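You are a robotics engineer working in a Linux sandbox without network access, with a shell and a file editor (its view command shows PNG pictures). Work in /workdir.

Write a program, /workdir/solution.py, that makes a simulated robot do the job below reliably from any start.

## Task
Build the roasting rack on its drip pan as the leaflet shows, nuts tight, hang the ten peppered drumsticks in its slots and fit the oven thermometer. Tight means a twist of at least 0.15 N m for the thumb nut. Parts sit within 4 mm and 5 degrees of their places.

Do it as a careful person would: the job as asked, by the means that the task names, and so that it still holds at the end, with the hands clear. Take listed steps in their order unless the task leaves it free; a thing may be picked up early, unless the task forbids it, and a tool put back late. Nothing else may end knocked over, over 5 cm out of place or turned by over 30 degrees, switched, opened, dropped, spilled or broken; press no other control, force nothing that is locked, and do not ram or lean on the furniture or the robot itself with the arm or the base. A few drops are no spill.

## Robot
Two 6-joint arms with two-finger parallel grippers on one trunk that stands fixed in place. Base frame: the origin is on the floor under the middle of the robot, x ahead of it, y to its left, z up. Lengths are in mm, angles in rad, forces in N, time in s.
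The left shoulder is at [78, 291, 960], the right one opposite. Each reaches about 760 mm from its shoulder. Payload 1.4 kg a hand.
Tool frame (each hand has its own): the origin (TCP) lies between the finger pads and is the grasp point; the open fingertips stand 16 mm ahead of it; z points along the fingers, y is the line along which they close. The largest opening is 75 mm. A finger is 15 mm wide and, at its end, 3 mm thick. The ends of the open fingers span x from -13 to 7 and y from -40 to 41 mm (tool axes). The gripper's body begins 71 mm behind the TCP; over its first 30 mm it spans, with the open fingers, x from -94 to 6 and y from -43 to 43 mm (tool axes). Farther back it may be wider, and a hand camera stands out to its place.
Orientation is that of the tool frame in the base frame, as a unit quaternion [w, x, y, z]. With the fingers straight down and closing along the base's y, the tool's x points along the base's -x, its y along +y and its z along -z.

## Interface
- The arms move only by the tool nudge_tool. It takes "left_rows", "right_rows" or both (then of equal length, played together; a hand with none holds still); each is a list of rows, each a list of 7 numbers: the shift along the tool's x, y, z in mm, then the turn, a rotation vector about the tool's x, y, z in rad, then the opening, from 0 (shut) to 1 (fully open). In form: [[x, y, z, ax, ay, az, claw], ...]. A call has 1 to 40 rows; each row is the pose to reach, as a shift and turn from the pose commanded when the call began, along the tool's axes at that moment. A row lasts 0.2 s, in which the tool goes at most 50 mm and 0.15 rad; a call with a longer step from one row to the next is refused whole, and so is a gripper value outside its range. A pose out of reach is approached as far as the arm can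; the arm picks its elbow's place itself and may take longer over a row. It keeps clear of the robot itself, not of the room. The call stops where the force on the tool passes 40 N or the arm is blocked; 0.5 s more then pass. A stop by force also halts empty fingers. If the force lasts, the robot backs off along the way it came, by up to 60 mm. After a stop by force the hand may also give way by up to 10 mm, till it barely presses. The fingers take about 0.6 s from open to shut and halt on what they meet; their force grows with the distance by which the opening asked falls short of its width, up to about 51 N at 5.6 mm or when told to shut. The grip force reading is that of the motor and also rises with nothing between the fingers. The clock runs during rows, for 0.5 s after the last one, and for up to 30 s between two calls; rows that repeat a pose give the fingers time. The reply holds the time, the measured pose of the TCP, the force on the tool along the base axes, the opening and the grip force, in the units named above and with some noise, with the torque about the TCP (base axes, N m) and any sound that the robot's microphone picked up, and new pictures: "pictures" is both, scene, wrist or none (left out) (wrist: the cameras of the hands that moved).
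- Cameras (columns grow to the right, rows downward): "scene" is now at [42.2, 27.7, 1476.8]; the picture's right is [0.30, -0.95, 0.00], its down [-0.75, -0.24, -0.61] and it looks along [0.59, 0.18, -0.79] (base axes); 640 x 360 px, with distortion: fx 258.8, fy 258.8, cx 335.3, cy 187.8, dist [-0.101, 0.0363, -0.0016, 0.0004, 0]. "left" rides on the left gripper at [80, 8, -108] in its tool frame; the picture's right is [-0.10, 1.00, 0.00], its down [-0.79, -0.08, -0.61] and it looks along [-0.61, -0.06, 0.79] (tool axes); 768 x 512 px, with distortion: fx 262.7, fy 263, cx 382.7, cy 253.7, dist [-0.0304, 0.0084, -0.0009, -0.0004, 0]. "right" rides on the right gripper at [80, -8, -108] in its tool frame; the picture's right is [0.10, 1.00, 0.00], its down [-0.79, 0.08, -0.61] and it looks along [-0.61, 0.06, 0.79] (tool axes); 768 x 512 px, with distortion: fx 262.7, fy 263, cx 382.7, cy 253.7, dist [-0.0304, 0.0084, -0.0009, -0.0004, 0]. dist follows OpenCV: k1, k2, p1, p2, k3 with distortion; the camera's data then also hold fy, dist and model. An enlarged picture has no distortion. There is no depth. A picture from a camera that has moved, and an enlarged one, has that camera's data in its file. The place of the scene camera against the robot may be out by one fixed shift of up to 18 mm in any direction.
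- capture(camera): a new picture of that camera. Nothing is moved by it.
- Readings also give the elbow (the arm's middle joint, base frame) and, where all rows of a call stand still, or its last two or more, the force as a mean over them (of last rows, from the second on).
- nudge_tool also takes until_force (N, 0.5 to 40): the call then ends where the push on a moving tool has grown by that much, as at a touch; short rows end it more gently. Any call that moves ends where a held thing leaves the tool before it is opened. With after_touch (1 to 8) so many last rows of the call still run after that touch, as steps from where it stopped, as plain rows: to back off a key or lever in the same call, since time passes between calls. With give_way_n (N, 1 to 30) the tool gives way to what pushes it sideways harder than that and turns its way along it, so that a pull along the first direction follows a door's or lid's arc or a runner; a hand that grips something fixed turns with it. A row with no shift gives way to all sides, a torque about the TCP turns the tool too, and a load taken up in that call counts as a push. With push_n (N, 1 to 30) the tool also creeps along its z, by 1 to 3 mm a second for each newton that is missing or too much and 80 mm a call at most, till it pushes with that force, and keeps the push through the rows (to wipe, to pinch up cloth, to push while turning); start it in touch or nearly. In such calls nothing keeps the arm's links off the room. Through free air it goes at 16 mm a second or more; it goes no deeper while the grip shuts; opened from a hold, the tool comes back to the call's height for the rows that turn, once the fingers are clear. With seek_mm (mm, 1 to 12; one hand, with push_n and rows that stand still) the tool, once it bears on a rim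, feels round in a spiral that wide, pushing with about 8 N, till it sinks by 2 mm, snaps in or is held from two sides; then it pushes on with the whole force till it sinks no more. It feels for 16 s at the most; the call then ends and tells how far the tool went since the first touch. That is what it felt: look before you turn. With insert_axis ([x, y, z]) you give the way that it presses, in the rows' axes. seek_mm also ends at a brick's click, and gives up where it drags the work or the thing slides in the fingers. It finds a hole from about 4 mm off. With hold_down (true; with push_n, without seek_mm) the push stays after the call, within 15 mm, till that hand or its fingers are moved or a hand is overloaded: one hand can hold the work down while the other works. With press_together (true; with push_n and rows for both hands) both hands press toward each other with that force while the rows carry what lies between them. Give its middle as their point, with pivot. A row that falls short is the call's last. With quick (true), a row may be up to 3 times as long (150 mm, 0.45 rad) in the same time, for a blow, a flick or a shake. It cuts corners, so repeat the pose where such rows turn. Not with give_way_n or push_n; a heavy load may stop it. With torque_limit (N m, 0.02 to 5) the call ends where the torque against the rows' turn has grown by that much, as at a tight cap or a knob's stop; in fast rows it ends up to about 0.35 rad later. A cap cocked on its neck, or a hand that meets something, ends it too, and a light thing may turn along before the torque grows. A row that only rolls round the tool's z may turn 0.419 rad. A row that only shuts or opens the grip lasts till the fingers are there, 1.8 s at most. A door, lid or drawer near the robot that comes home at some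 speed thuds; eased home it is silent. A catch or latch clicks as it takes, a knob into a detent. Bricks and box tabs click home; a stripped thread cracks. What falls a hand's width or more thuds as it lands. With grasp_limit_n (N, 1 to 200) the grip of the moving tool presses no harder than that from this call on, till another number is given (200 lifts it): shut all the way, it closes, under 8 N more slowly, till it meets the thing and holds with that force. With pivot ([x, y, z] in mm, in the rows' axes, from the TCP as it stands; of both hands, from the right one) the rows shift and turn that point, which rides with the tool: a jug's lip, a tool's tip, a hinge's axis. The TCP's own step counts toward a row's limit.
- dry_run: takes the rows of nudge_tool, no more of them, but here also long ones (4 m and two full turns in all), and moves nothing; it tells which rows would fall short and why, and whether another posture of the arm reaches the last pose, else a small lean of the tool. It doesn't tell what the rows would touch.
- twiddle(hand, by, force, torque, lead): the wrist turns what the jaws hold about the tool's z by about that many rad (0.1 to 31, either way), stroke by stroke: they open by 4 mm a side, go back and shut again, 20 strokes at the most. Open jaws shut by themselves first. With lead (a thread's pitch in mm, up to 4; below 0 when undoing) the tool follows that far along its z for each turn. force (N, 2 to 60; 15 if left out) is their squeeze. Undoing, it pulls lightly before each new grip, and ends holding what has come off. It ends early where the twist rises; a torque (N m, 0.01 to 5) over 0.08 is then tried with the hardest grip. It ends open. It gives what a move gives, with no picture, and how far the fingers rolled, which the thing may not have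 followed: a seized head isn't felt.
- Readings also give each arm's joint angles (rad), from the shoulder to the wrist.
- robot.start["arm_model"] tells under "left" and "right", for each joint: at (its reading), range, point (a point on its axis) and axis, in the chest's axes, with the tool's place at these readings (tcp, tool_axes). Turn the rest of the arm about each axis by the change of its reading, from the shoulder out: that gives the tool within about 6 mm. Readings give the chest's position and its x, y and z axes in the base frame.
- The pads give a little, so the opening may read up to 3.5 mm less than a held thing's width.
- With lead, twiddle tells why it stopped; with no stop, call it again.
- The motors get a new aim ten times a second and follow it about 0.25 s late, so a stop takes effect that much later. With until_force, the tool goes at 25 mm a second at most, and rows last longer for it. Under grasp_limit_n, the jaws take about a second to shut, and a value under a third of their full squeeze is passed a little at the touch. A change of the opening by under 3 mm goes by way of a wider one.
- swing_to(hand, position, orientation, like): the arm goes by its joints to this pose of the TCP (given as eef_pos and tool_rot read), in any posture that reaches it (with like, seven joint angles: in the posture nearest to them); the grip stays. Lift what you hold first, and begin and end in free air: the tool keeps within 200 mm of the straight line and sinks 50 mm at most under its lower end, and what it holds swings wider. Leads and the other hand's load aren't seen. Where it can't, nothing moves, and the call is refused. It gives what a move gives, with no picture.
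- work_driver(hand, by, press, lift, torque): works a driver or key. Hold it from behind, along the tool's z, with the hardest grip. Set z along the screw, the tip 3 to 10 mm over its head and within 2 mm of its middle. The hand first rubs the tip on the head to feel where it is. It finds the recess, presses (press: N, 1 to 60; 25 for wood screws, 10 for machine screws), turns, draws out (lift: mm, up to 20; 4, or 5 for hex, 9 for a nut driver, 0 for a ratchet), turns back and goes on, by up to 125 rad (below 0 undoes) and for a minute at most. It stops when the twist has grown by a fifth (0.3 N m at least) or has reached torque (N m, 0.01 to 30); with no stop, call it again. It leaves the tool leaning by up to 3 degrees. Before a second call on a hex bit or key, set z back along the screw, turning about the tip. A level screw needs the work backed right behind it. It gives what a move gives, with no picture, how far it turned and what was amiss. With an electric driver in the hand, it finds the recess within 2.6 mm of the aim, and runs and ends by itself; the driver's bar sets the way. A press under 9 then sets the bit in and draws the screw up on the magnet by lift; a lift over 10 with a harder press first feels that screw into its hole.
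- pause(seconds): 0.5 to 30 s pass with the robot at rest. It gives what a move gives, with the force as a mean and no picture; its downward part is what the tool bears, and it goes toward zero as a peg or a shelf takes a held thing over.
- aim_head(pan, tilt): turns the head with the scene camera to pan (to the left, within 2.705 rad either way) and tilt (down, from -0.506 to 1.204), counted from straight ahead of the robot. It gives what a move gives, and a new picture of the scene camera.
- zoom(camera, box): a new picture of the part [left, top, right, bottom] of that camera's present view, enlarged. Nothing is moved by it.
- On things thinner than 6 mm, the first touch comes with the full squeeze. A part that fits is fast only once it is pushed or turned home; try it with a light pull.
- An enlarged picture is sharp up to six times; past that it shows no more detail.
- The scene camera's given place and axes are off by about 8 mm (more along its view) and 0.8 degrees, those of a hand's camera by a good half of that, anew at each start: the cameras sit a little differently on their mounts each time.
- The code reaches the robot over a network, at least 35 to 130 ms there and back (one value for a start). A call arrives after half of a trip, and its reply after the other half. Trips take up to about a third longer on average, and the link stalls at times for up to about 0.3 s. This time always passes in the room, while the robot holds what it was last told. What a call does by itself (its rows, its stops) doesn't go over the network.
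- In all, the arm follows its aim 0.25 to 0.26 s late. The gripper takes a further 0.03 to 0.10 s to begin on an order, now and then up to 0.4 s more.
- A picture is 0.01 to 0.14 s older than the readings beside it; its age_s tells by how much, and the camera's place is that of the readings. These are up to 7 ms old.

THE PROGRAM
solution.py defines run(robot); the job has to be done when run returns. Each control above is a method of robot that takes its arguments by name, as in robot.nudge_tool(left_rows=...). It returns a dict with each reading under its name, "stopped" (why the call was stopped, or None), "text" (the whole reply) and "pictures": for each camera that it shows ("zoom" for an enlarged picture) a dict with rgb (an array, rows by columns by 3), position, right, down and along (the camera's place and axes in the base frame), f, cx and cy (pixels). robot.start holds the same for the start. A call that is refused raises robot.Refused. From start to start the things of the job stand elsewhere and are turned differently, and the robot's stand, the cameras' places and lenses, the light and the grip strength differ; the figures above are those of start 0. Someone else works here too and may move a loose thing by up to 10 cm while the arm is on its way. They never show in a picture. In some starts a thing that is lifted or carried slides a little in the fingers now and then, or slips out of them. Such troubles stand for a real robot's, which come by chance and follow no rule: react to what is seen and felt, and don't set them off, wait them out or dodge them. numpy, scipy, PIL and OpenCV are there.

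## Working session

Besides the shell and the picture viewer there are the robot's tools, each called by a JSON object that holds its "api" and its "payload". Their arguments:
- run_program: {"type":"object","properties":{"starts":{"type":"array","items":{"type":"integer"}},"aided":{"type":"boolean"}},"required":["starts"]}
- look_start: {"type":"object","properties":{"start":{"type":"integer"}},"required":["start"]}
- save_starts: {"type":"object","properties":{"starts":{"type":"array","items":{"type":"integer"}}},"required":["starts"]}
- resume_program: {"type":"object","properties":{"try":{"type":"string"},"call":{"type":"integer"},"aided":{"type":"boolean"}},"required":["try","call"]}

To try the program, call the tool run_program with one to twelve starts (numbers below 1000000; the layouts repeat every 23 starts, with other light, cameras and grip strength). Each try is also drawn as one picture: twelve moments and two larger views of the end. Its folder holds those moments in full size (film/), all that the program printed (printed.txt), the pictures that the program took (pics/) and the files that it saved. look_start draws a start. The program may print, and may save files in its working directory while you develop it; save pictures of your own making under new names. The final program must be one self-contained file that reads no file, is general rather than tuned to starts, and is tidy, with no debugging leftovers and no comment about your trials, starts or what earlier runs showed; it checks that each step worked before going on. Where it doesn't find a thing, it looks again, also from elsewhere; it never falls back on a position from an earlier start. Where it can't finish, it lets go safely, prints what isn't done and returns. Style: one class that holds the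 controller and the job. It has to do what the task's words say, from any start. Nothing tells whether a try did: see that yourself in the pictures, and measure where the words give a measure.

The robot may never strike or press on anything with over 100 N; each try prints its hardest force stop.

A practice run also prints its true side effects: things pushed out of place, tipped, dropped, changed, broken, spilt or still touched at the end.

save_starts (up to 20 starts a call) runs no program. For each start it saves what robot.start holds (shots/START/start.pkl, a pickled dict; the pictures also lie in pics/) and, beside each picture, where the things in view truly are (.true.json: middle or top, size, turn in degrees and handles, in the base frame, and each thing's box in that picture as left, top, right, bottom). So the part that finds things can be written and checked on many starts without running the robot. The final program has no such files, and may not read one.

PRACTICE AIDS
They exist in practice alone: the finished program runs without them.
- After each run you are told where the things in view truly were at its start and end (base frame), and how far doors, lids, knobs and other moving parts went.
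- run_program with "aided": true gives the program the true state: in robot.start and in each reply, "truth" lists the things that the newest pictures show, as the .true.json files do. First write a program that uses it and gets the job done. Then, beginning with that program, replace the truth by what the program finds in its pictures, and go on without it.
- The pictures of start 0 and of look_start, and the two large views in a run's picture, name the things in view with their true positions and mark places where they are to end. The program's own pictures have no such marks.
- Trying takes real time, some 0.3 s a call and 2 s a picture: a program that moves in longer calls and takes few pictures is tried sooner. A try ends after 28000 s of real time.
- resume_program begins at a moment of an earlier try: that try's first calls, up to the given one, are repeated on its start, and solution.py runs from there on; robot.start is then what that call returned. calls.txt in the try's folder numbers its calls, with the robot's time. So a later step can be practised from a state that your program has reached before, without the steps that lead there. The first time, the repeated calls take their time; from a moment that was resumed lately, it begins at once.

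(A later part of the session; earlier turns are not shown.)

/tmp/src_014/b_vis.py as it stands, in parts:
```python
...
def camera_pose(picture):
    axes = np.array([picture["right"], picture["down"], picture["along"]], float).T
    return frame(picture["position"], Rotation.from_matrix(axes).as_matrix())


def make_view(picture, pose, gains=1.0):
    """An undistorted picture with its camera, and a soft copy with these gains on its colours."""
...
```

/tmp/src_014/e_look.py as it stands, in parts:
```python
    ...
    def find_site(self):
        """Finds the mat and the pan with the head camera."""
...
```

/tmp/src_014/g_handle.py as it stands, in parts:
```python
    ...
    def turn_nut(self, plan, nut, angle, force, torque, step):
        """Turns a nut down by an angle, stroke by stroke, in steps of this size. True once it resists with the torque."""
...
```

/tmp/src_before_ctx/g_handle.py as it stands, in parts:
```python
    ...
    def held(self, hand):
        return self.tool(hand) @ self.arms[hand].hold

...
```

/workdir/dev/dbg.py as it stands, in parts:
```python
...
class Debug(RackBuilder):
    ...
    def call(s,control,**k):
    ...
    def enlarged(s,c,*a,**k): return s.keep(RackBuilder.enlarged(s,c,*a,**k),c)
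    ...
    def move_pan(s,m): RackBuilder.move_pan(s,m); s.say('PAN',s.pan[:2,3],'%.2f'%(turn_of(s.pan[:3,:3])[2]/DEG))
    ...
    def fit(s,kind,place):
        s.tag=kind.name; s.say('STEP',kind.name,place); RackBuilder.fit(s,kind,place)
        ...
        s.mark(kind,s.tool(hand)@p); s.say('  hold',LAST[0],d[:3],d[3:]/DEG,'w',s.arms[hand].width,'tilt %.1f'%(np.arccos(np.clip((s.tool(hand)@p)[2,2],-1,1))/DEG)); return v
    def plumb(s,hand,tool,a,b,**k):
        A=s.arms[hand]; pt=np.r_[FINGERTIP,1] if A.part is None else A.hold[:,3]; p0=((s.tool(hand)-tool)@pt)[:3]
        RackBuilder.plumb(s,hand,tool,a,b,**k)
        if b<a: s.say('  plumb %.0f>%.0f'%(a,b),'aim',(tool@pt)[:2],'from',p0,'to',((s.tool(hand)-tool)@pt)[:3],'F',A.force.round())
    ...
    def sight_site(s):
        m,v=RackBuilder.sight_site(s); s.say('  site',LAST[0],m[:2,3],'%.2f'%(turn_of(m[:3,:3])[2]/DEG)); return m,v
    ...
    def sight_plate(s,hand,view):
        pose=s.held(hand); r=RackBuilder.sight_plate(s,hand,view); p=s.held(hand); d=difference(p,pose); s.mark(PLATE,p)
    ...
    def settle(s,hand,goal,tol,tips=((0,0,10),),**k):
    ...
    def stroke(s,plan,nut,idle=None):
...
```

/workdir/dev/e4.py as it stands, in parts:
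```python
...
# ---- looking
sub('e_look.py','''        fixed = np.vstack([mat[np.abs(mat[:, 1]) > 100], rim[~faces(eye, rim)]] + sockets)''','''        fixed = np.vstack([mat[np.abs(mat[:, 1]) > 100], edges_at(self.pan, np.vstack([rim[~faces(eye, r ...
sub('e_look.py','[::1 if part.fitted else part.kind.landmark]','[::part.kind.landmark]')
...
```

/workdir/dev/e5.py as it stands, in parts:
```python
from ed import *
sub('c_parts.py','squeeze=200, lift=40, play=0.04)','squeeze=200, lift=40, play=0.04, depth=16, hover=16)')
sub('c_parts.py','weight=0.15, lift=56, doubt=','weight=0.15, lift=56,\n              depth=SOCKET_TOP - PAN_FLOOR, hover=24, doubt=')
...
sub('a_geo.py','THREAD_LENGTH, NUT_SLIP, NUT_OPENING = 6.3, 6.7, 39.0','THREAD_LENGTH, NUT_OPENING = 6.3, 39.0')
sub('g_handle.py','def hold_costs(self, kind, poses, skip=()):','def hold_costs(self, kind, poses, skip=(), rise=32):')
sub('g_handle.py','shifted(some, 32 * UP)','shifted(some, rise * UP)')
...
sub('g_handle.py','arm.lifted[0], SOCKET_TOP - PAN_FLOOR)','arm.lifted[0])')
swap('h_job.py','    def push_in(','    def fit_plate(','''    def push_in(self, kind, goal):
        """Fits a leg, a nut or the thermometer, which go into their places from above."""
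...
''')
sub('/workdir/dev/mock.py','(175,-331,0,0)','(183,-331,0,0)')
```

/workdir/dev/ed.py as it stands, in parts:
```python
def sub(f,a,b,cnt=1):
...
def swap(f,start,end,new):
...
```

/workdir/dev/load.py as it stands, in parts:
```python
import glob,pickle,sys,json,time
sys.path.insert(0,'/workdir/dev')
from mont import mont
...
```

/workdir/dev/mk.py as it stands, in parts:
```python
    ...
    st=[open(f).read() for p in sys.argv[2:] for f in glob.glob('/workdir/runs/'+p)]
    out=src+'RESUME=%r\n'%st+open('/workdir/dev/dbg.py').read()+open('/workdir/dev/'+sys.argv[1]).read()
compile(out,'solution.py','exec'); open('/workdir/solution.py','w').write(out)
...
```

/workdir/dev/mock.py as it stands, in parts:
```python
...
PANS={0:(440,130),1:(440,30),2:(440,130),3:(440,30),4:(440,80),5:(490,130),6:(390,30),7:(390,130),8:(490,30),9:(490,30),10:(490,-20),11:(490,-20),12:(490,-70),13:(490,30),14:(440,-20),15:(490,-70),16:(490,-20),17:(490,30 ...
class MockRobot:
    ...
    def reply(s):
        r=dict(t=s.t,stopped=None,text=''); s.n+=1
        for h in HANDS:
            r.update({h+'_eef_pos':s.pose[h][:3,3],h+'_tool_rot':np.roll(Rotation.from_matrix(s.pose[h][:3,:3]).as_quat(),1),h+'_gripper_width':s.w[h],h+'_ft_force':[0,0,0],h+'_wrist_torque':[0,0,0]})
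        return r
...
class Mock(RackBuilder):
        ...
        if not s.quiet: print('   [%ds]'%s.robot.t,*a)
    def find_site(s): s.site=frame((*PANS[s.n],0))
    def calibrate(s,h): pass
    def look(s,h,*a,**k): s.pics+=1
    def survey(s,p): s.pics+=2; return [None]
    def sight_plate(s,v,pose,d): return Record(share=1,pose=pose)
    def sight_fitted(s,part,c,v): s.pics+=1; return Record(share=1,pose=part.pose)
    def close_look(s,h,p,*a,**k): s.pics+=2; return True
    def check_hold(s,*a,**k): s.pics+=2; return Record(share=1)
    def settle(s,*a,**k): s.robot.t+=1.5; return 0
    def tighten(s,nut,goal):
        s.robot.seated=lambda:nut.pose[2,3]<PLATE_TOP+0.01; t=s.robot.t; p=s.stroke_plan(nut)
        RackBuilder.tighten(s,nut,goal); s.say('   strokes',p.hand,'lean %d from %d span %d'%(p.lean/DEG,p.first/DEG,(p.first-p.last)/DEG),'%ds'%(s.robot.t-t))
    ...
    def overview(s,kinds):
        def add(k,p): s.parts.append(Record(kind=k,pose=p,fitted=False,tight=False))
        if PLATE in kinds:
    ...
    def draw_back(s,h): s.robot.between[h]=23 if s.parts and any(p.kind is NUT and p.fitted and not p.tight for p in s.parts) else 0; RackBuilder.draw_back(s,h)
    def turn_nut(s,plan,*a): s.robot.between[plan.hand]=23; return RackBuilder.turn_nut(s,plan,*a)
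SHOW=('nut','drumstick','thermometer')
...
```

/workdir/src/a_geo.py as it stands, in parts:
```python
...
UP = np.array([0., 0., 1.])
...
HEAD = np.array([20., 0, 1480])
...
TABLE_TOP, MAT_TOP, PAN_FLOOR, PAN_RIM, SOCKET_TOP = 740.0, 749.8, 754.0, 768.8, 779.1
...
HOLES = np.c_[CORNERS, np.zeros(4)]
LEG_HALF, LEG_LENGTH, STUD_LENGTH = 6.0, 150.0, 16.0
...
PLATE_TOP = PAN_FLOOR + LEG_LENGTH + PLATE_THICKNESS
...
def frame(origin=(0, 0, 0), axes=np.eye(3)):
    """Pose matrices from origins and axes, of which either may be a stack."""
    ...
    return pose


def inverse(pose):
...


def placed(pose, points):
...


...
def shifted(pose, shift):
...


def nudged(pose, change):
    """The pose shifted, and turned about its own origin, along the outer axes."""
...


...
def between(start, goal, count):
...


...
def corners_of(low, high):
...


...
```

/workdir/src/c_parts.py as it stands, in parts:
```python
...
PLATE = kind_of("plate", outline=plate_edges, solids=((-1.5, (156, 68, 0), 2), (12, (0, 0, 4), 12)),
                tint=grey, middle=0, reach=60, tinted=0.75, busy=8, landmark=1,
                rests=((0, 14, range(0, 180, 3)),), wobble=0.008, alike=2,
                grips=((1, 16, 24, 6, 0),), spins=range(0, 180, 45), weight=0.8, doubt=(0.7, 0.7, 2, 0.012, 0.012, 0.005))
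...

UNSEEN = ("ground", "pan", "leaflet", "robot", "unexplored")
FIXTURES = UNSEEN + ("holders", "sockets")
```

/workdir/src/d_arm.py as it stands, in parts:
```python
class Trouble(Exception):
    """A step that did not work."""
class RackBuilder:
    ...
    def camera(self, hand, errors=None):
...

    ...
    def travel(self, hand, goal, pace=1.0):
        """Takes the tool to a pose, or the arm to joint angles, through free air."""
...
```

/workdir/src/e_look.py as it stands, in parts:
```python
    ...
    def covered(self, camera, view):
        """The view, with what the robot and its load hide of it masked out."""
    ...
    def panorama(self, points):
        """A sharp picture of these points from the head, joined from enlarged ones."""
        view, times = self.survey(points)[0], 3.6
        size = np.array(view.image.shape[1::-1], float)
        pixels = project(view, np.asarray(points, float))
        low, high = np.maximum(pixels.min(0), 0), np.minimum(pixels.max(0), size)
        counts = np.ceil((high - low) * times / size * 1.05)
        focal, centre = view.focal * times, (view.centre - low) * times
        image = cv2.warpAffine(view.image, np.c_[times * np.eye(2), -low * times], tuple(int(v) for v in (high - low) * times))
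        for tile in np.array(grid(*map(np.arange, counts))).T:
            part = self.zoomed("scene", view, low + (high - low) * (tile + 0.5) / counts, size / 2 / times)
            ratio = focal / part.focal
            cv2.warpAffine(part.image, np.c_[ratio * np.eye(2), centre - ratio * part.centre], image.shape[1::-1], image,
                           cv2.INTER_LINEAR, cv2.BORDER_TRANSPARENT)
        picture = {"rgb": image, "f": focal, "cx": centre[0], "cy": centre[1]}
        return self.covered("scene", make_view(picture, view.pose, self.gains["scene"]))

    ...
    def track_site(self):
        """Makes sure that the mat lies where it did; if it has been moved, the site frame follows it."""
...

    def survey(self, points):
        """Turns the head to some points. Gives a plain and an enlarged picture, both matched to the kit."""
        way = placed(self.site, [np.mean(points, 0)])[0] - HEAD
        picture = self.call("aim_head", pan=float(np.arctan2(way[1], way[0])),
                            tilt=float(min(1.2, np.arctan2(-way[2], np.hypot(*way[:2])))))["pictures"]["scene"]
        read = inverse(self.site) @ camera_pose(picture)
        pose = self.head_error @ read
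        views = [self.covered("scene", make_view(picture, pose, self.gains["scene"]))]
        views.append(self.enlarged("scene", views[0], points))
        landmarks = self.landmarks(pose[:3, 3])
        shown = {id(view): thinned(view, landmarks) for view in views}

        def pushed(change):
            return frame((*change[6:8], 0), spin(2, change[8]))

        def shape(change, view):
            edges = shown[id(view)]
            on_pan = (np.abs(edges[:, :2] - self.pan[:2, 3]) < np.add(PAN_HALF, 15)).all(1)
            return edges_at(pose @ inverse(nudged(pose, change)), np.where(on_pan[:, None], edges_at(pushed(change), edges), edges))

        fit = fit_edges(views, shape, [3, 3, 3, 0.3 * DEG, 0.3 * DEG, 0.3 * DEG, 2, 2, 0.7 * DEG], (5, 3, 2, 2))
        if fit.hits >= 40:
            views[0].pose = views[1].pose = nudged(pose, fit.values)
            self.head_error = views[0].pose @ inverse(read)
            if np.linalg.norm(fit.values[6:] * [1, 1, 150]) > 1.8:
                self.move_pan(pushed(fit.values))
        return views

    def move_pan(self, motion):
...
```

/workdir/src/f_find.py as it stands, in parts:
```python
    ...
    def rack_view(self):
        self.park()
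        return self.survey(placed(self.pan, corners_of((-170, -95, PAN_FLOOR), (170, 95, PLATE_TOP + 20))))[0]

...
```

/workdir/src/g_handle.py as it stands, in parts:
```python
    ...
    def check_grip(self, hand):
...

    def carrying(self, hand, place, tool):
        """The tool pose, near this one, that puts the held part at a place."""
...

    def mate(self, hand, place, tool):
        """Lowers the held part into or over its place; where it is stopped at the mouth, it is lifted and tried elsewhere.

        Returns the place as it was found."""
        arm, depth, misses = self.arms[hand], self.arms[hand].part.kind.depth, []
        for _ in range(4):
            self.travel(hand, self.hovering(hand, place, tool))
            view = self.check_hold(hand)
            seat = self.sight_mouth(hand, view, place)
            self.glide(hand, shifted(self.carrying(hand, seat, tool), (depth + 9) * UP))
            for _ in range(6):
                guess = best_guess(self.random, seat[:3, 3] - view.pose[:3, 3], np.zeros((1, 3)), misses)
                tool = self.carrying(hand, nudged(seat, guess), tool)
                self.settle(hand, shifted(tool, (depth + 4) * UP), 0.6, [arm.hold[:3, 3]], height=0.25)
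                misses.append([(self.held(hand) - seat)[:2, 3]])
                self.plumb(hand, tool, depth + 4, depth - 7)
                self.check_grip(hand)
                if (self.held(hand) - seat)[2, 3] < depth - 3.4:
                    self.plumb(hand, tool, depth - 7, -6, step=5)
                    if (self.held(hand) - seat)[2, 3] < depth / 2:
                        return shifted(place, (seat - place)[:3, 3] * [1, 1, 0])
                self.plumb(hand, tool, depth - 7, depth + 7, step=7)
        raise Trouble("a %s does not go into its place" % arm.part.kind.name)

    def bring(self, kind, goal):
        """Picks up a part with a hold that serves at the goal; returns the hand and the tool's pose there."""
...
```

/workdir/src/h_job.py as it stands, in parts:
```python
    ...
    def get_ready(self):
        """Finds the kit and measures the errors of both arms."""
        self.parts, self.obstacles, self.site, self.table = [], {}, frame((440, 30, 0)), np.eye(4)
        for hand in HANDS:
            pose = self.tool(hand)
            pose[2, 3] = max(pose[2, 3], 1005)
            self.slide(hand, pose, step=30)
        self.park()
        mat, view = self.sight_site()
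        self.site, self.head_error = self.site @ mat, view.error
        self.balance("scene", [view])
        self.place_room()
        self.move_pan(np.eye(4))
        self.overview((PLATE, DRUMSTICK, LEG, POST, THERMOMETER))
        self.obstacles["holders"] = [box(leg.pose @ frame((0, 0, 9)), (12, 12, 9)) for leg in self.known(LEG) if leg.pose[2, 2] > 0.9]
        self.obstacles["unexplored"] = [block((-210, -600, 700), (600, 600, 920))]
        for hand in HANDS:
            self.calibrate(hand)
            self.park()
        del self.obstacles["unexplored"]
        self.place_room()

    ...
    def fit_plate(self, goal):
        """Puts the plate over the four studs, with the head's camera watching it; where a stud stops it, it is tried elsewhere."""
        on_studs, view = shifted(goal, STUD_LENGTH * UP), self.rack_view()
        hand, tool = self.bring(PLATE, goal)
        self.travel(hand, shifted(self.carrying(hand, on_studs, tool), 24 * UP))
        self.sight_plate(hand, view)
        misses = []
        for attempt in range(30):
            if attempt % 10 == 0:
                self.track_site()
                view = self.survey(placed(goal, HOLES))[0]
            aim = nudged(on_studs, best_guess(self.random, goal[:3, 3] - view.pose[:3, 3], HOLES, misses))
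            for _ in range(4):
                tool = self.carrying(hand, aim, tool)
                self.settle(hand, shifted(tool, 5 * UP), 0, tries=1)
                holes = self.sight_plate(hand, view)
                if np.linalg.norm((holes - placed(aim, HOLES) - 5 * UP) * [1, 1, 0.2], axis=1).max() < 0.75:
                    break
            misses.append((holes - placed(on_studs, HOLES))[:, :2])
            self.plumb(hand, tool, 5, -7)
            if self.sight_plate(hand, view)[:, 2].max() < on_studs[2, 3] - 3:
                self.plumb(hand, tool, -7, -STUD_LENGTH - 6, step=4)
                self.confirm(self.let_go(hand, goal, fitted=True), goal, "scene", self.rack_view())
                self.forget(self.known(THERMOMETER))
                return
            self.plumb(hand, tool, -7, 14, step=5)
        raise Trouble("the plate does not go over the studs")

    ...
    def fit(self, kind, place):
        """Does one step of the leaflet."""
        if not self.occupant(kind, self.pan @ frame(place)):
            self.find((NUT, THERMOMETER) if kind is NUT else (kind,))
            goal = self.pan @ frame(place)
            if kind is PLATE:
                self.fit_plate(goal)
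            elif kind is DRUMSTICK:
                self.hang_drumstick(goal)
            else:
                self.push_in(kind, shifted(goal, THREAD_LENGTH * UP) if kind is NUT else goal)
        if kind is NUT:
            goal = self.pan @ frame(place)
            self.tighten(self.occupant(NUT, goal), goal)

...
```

```bash
cd /workdir/dev; grep -c UNM ../runs/014_start*/log.txt | tr '\n' ' '; cat > /tmp/e.py <<'E'
import sys; sys.path.insert(0,'/workdir/dev')
from ed import *
swap('e_look.py','    def survey(self','        views.append(self.enlarged("scene"','''    def face(self, points):
        """Turns the head to some points, and gives its view."""
        way = placed(self.site, [np.mean(points, 0)])[0] - HEAD
        picture = self.call("aim_head", pan=float(np.arctan2(way[1], way[0])),
                            tilt=float(min(1.2, np.arctan2(-way[2], np.hypot(*way[:2])))))["pictures"]["scene"]
        return self.covered("scene", make_view(picture, self.head_error @ inverse(self.site) @ camera_pose(picture), self.gains["scene"]))

    def survey(self, points):
        """The head's view of some points, matched to the kit; the match also tells whether the pan has been pushed."""
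        views = [self.face(points)]
        pose = views[0].pose
''')
sub('e_look.py','''            views[0].pose = views[1].pose = nudged(pose, fit.values)
            self.head_error = views[0].pose @ inverse(read)
''','''            views[0].pose = nudged(pose, fit.values)
            self.head_error = views[0].pose @ inverse(pose) @ self.head_error
''')
sub('e_look.py','''                self.move_pan(pushed(fit.values))
        return views
''','''                self.move_pan(pushed(fit.values))
        return views[0]
''')
sub('e_look.py','self.survey(points)[0], 3.6','self.survey(points), 3.6')
sub('f_find.py','''        return self.survey(placed(self.pan, corners_of((-170, -95, PAN_FLOOR), (170, 95, PLATE_TOP + 20))))[0]''','''        return self.survey(placed(self.pan, RACK))''')
sub('c_parts.py','UNSEEN = (','RACK = corners_of((-170, -95, PAN_FLOOR), (170, 95, PLATE_TOP + 20))\nUNSEEN = (')
sub('h_job.py','''        on_studs, view = shifted(goal, STUD_LENGTH * UP), self.rack_view()
        hand, tool = self.bring(PLATE, goal)
        self.travel(hand, shifted(self.carrying(hand, on_studs, tool), 24 * UP))
        self.sight_plate(hand, view)
        misses = []
        for attempt in range(30):
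            if attempt % 10 == 0:
                self.track_site()
                view = self.survey(placed(goal, HOLES))[0]
''','''        on_studs, misses = shifted(goal, STUD_LENGTH * UP), []
        hand, tool = self.bring(PLATE, goal)
        self.travel(hand, shifted(self.carrying(hand, on_studs, tool), 24 * UP))
        self.track_site()
        view = self.face(placed(self.pan, RACK))
        self.sight_plate(hand, view)
        for _ in range(25):
''')
sub('h_job.py','''            goal = self.pan @ frame(place)
            if kind is PLATE:''','''            if kind is PLATE:
                self.rack_view()
            goal = self.pan @ frame(place)
            if kind is PLATE:''')
sub('h_job.py','self.parts, self.obstacles, self.site, self.table = [], {}, frame((440, 30, 0)), np.eye(4)','self.parts, self.obstacles = [], {}\n        self.site, self.table, self.pan = frame((440, 30, 0)), np.eye(4), np.eye(4)')
swap('g_handle.py','                self.plumb(hand, tool, depth + 4, depth - 7)','        raise Trouble("a %s does not go','''                if self.sink(hand, tool, depth):
                    return shifted(place, (seat - place)[:3, 3] * [1, 1, 0])
''')
sub('g_handle.py','    def mate(self','''    def sink(self, hand, tool, depth):
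        """From just over the mouth, lowers the held part as long as it gives way. If it is stopped early, it is lifted out again."""
        levels = [depth + 4, *np.linspace(depth - 7, -6, int(depth / 22) + 2)]
        for start, end, step, lag in zip(levels, levels[1:], (2.5, 5, 5, 5, 5), (3.6, 9, 9, 9, 9)):
            self.plumb(hand, tool, start, end, step)
            self.check_grip(hand)
            height = ((self.tool(hand) - tool) @ self.arms[hand].hold[:, 3])[2]
            if height > end + lag:
                break
        if height > depth / 2 - 0.1:
            self.plumb(hand, tool, end, depth + 7, 7)
        return height <= depth / 2 - 0.1

    def mate(self''')
D='/workdir/dev/dbg.py'
sub(D,'def plumb(s,hand,tool,a,b,**k):','def plumb(s,hand,tool,a,b,*r,**k):'); sub(D,'RackBuilder.plumb(s,hand,tool,a,b,**k)','RackBuilder.plumb(s,hand,tool,a,b,*r,**k)')
M='/workdir/dev/mock.py'
sub(M,"    def find_site(s): s.site=frame((*PANS[s.n],0))\n","""    def sight_site(s): s.pics+=1; return inverse(s.site)@frame((*PANS[s.n],0)),Record(error=np.eye(4))
    def balance(s,*a): pass
    def face(s,p): s.pics+=1; return Record(pose=frame((-400,0,1480)))
    def sight_mouth(s,h,v,p): s.pics+=1; return p
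""")
sub(M,"def survey(s,p): s.pics+=2; return [None]","def survey(s,p): s.pics+=2; return Record()")
sub(M,"def sight_plate(s,v,pose,d): return Record(share=1,pose=pose)","def sight_plate(s,h,v): s.pics+=1; p=s.held(h); return placed(p,HOLES*np.sign(p[0,0]))")
sub(M,"s.pics+=2; return Record(share=1)\n    def settle(s,*a,**k): s.robot.t+=1.5; return 0\n","s.pics+=2; return Record(pose=s.camera(a[0]))\n")
sub(M,"s.robot.seated=lambda:nut.pose[2,3]<PLATE_TOP+0.01; t=","t=")
sub(M,"h+'_wrist_torque':[0,0,0]","h+'_wrist_torque':[0,0,0.5*(20<s.w[h]<25)]")
sub(M,"tight=False))","tight=False,allowance=0))")
sub(M,"    def turn_nut(s,plan,*a): s.robot.between[plan.hand]=23; return RackBuilder.turn_nut(s,plan,*a)","""    def stroke(s,plan,*a): s.robot.between[plan.hand]=23; return RackBuilder.stroke(s,plan,*a)
    def spin_down(s,plan,*a): s.robot.between[plan.hand]=0; return RackBuilder.spin_down(s,plan,*a)""")
E
python /tmp/e.py; export OMP_NUM_THREADS=1; (timeout 550 python mock.py 1 > /tmp/m1.txt 2>&1 &  timeout 550 python mock.py 5 > /tmp/m2.txt 2>&1; wait); cut -c1-150 /tmp/m1.txt; grep -v pick /tmp/m2.txt
```

```text
../runs/014_start23/log.txt:0 ../runs/014_start24/log.txt:2 ../runs/014_start26/log.txt:0 ../runs/014_start28/log.txt:0 ../runs/014_start29/log.txt:0 ../runs/014_start30/log.txt:0 ../runs/014_start32/log.txt:0 ../runs/014_start34/log.txt:59 ../runs/014_start35/log.txt:5 ../runs/014_start37/log.txt:0 ../runs/014_start39/log.txt:5 ../runs/014_start41/log.txt:41 1 (440, 30)
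   [210s] pick right nut [ -85 -493  750] t0 y0 at 10.0 h-30 l0 r0 -> [ -90. -300.  750.] t0 h0 l0 r0
   [230s] pick left nut [ -90 -300  760] t0 y0 at 10.0 h-45 l40 r0 -> [143.  45. 913.] t0 h-30 l40 r0
   [332s]    strokes left lean 40 from 21 span 90 67s
   [332s] pick right nut [  82 -337  760] t0 y0 at 10.0 h0 l40 r0 -> [143. -45. 913.] t0 h29 l40 r0
   [425s]    strokes right lean 50 from 76 span 81 67s
   [425s] pick right nut [ -19 -474  750] t0 y0 at 10.0 h-15 l20 r0 -> [-143.   45.  913.] t0 h59 l20 r0
   [538s]    strokes left lean 0 from 49 span 186 85s
   [538s] pick right nut [ 136 -315  760] t0 y0 at 10.0 h45 l20 r0 -> [-143.  -45.  913.] t0 h45 l20 r0
   [653s]    strokes left lean 0 from 39 span 186 86s
   [653s] pick left drumstick [-141  232  768] t93 y-90 at 8.0 h-90 l26 r0 -> [108.  44. 907.] t0 h-37 l29 r0
   [690s] pick left drumstick [-65 232 768] t93 y-90 at 8.0 h-90 l26 r0 -> [ 54.  44. 907.] t0 h-90 l29 r0
   [722s] pick left drumstick [ -3 232 768] t93 y-90 at 8.0 h-90 l26 r0 -> [  0.  44. 907.] t0 h-90 l29 r0
   [751s] pick left drumstick [ 73 232 768] t93 y-90 at 8.0 h-90 l26 r0 -> [-54.  44. 907.] t0 h-90 l20 r0
   [784s] pick left drumstick [134 232 768] t93 y-90 at 8.0 h89 l-16 r-14 -> [-108.   44.  907.] t0 h-45 l9 r0
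   [819s] pick right drumstick [-141 -232  768] t93 y90 at 8.0 h90 l26 r0 -> [108. -44. 907.] t0 h37 l29 r0
   [860s] pick right drumstick [ -65 -232  768] t93 y90 at 8.0 h90 l26 r0 -> [ 54. -44. 907.] t0 h82 l29 r0
   [894s] pick right drumstick [  -3 -232  768] t93 y90 at 8.0 h90 l26 r0 -> [  0. -44. 907.] t0 h90 l29 r0
   [928s] pick right drumstick [  73 -232  768] t93 y90 at 8.0 h90 l26 r0 -> [-54. -44. 907.] t0 h90 l20 r0
   [962s] pick right drumstick [ 134 -232  768] t93 y90 at 8.0 h90 l16 r-14 -> [-108.  -44.  907.] t0 h45 l20 r0
   [994s] pick right thermometer [ 171 -409  762] t90 y-87 at 74.0 h-87 l0 r14 -> [-155. -360.  750.] t72 h59 l18 r0
   [1022s] pick right thermometer [-120 -300  773] t72 y59 at 74.0 h59 l-31 r0 -> [  0.   0. 866.] t0 h45 l40 r0
The rack is built, with its nuts tight, the drumsticks hung and the thermometer fitted.
   sim 1058s calls 428 pics 215 cpu 28s {'leg': 5, 'plate': 1, 'nut': 5, 'drumstick': 10, 'thermometer': 2}
5 (490, 130)
   [353s]    strokes left lean 40 from 23 span 72 66s
   [409s] RECOVER load.Trouble: a pose is out of the left arm's reach ['insist', 'fit', 'tighten', 'tighten', 'spin_down', 'spin_down', 'travel']
   [414s] RECOVER load.Trouble: a pose is out of the left arm's reach ['insist', 'fit', 'tighten', 'tighten', 'spin_down', 'spin_down', 'travel']
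   [414s] RECOVER load.Trouble: a pose is out of the left arm's reach ['insist', 'fit', 'tighten', 'tighten', 'spin_down', 'spin_down', 'travel']
   [414s] RECOVER load.Trouble: a pose is out of the left arm's reach ['insist', 'fit', 'tighten', 'tighten', 'spin_down', 'spin_down', 'travel']
   [414s] RECOVER load.Trouble: a pose is out of the left arm's reach ['insist', 'fit', 'tighten', 'tighten', 'spin_down', 'spin_down', 'travel']
   [414s] RECOVER load.Trouble: a pose is out of the left arm's reach ['insist', 'fit', 'tighten', 'tighten', 'spin_down', 'spin_down', 'travel']
   [414s] RECOVER load.Trouble: a pose is out of the left arm's reach ['insist', 'fit', 'tighten', 'tighten', 'spin_down', 'spin_down', 'travel']
   [414s] RECOVER load.Trouble: a pose is out of the left arm's reach ['insist', 'fit', 'tighten', 'tighten', 'spin_down', 'spin_down', 'travel']
Stopped, since a pose is out of the left arm's reach. Not done: 3 nut, 10 drumstick, 1 thermometer.
   sim 414s calls 172 pics 73 cpu 13s {'leg': 6, 'plate': 1, 'nut': 3}
```

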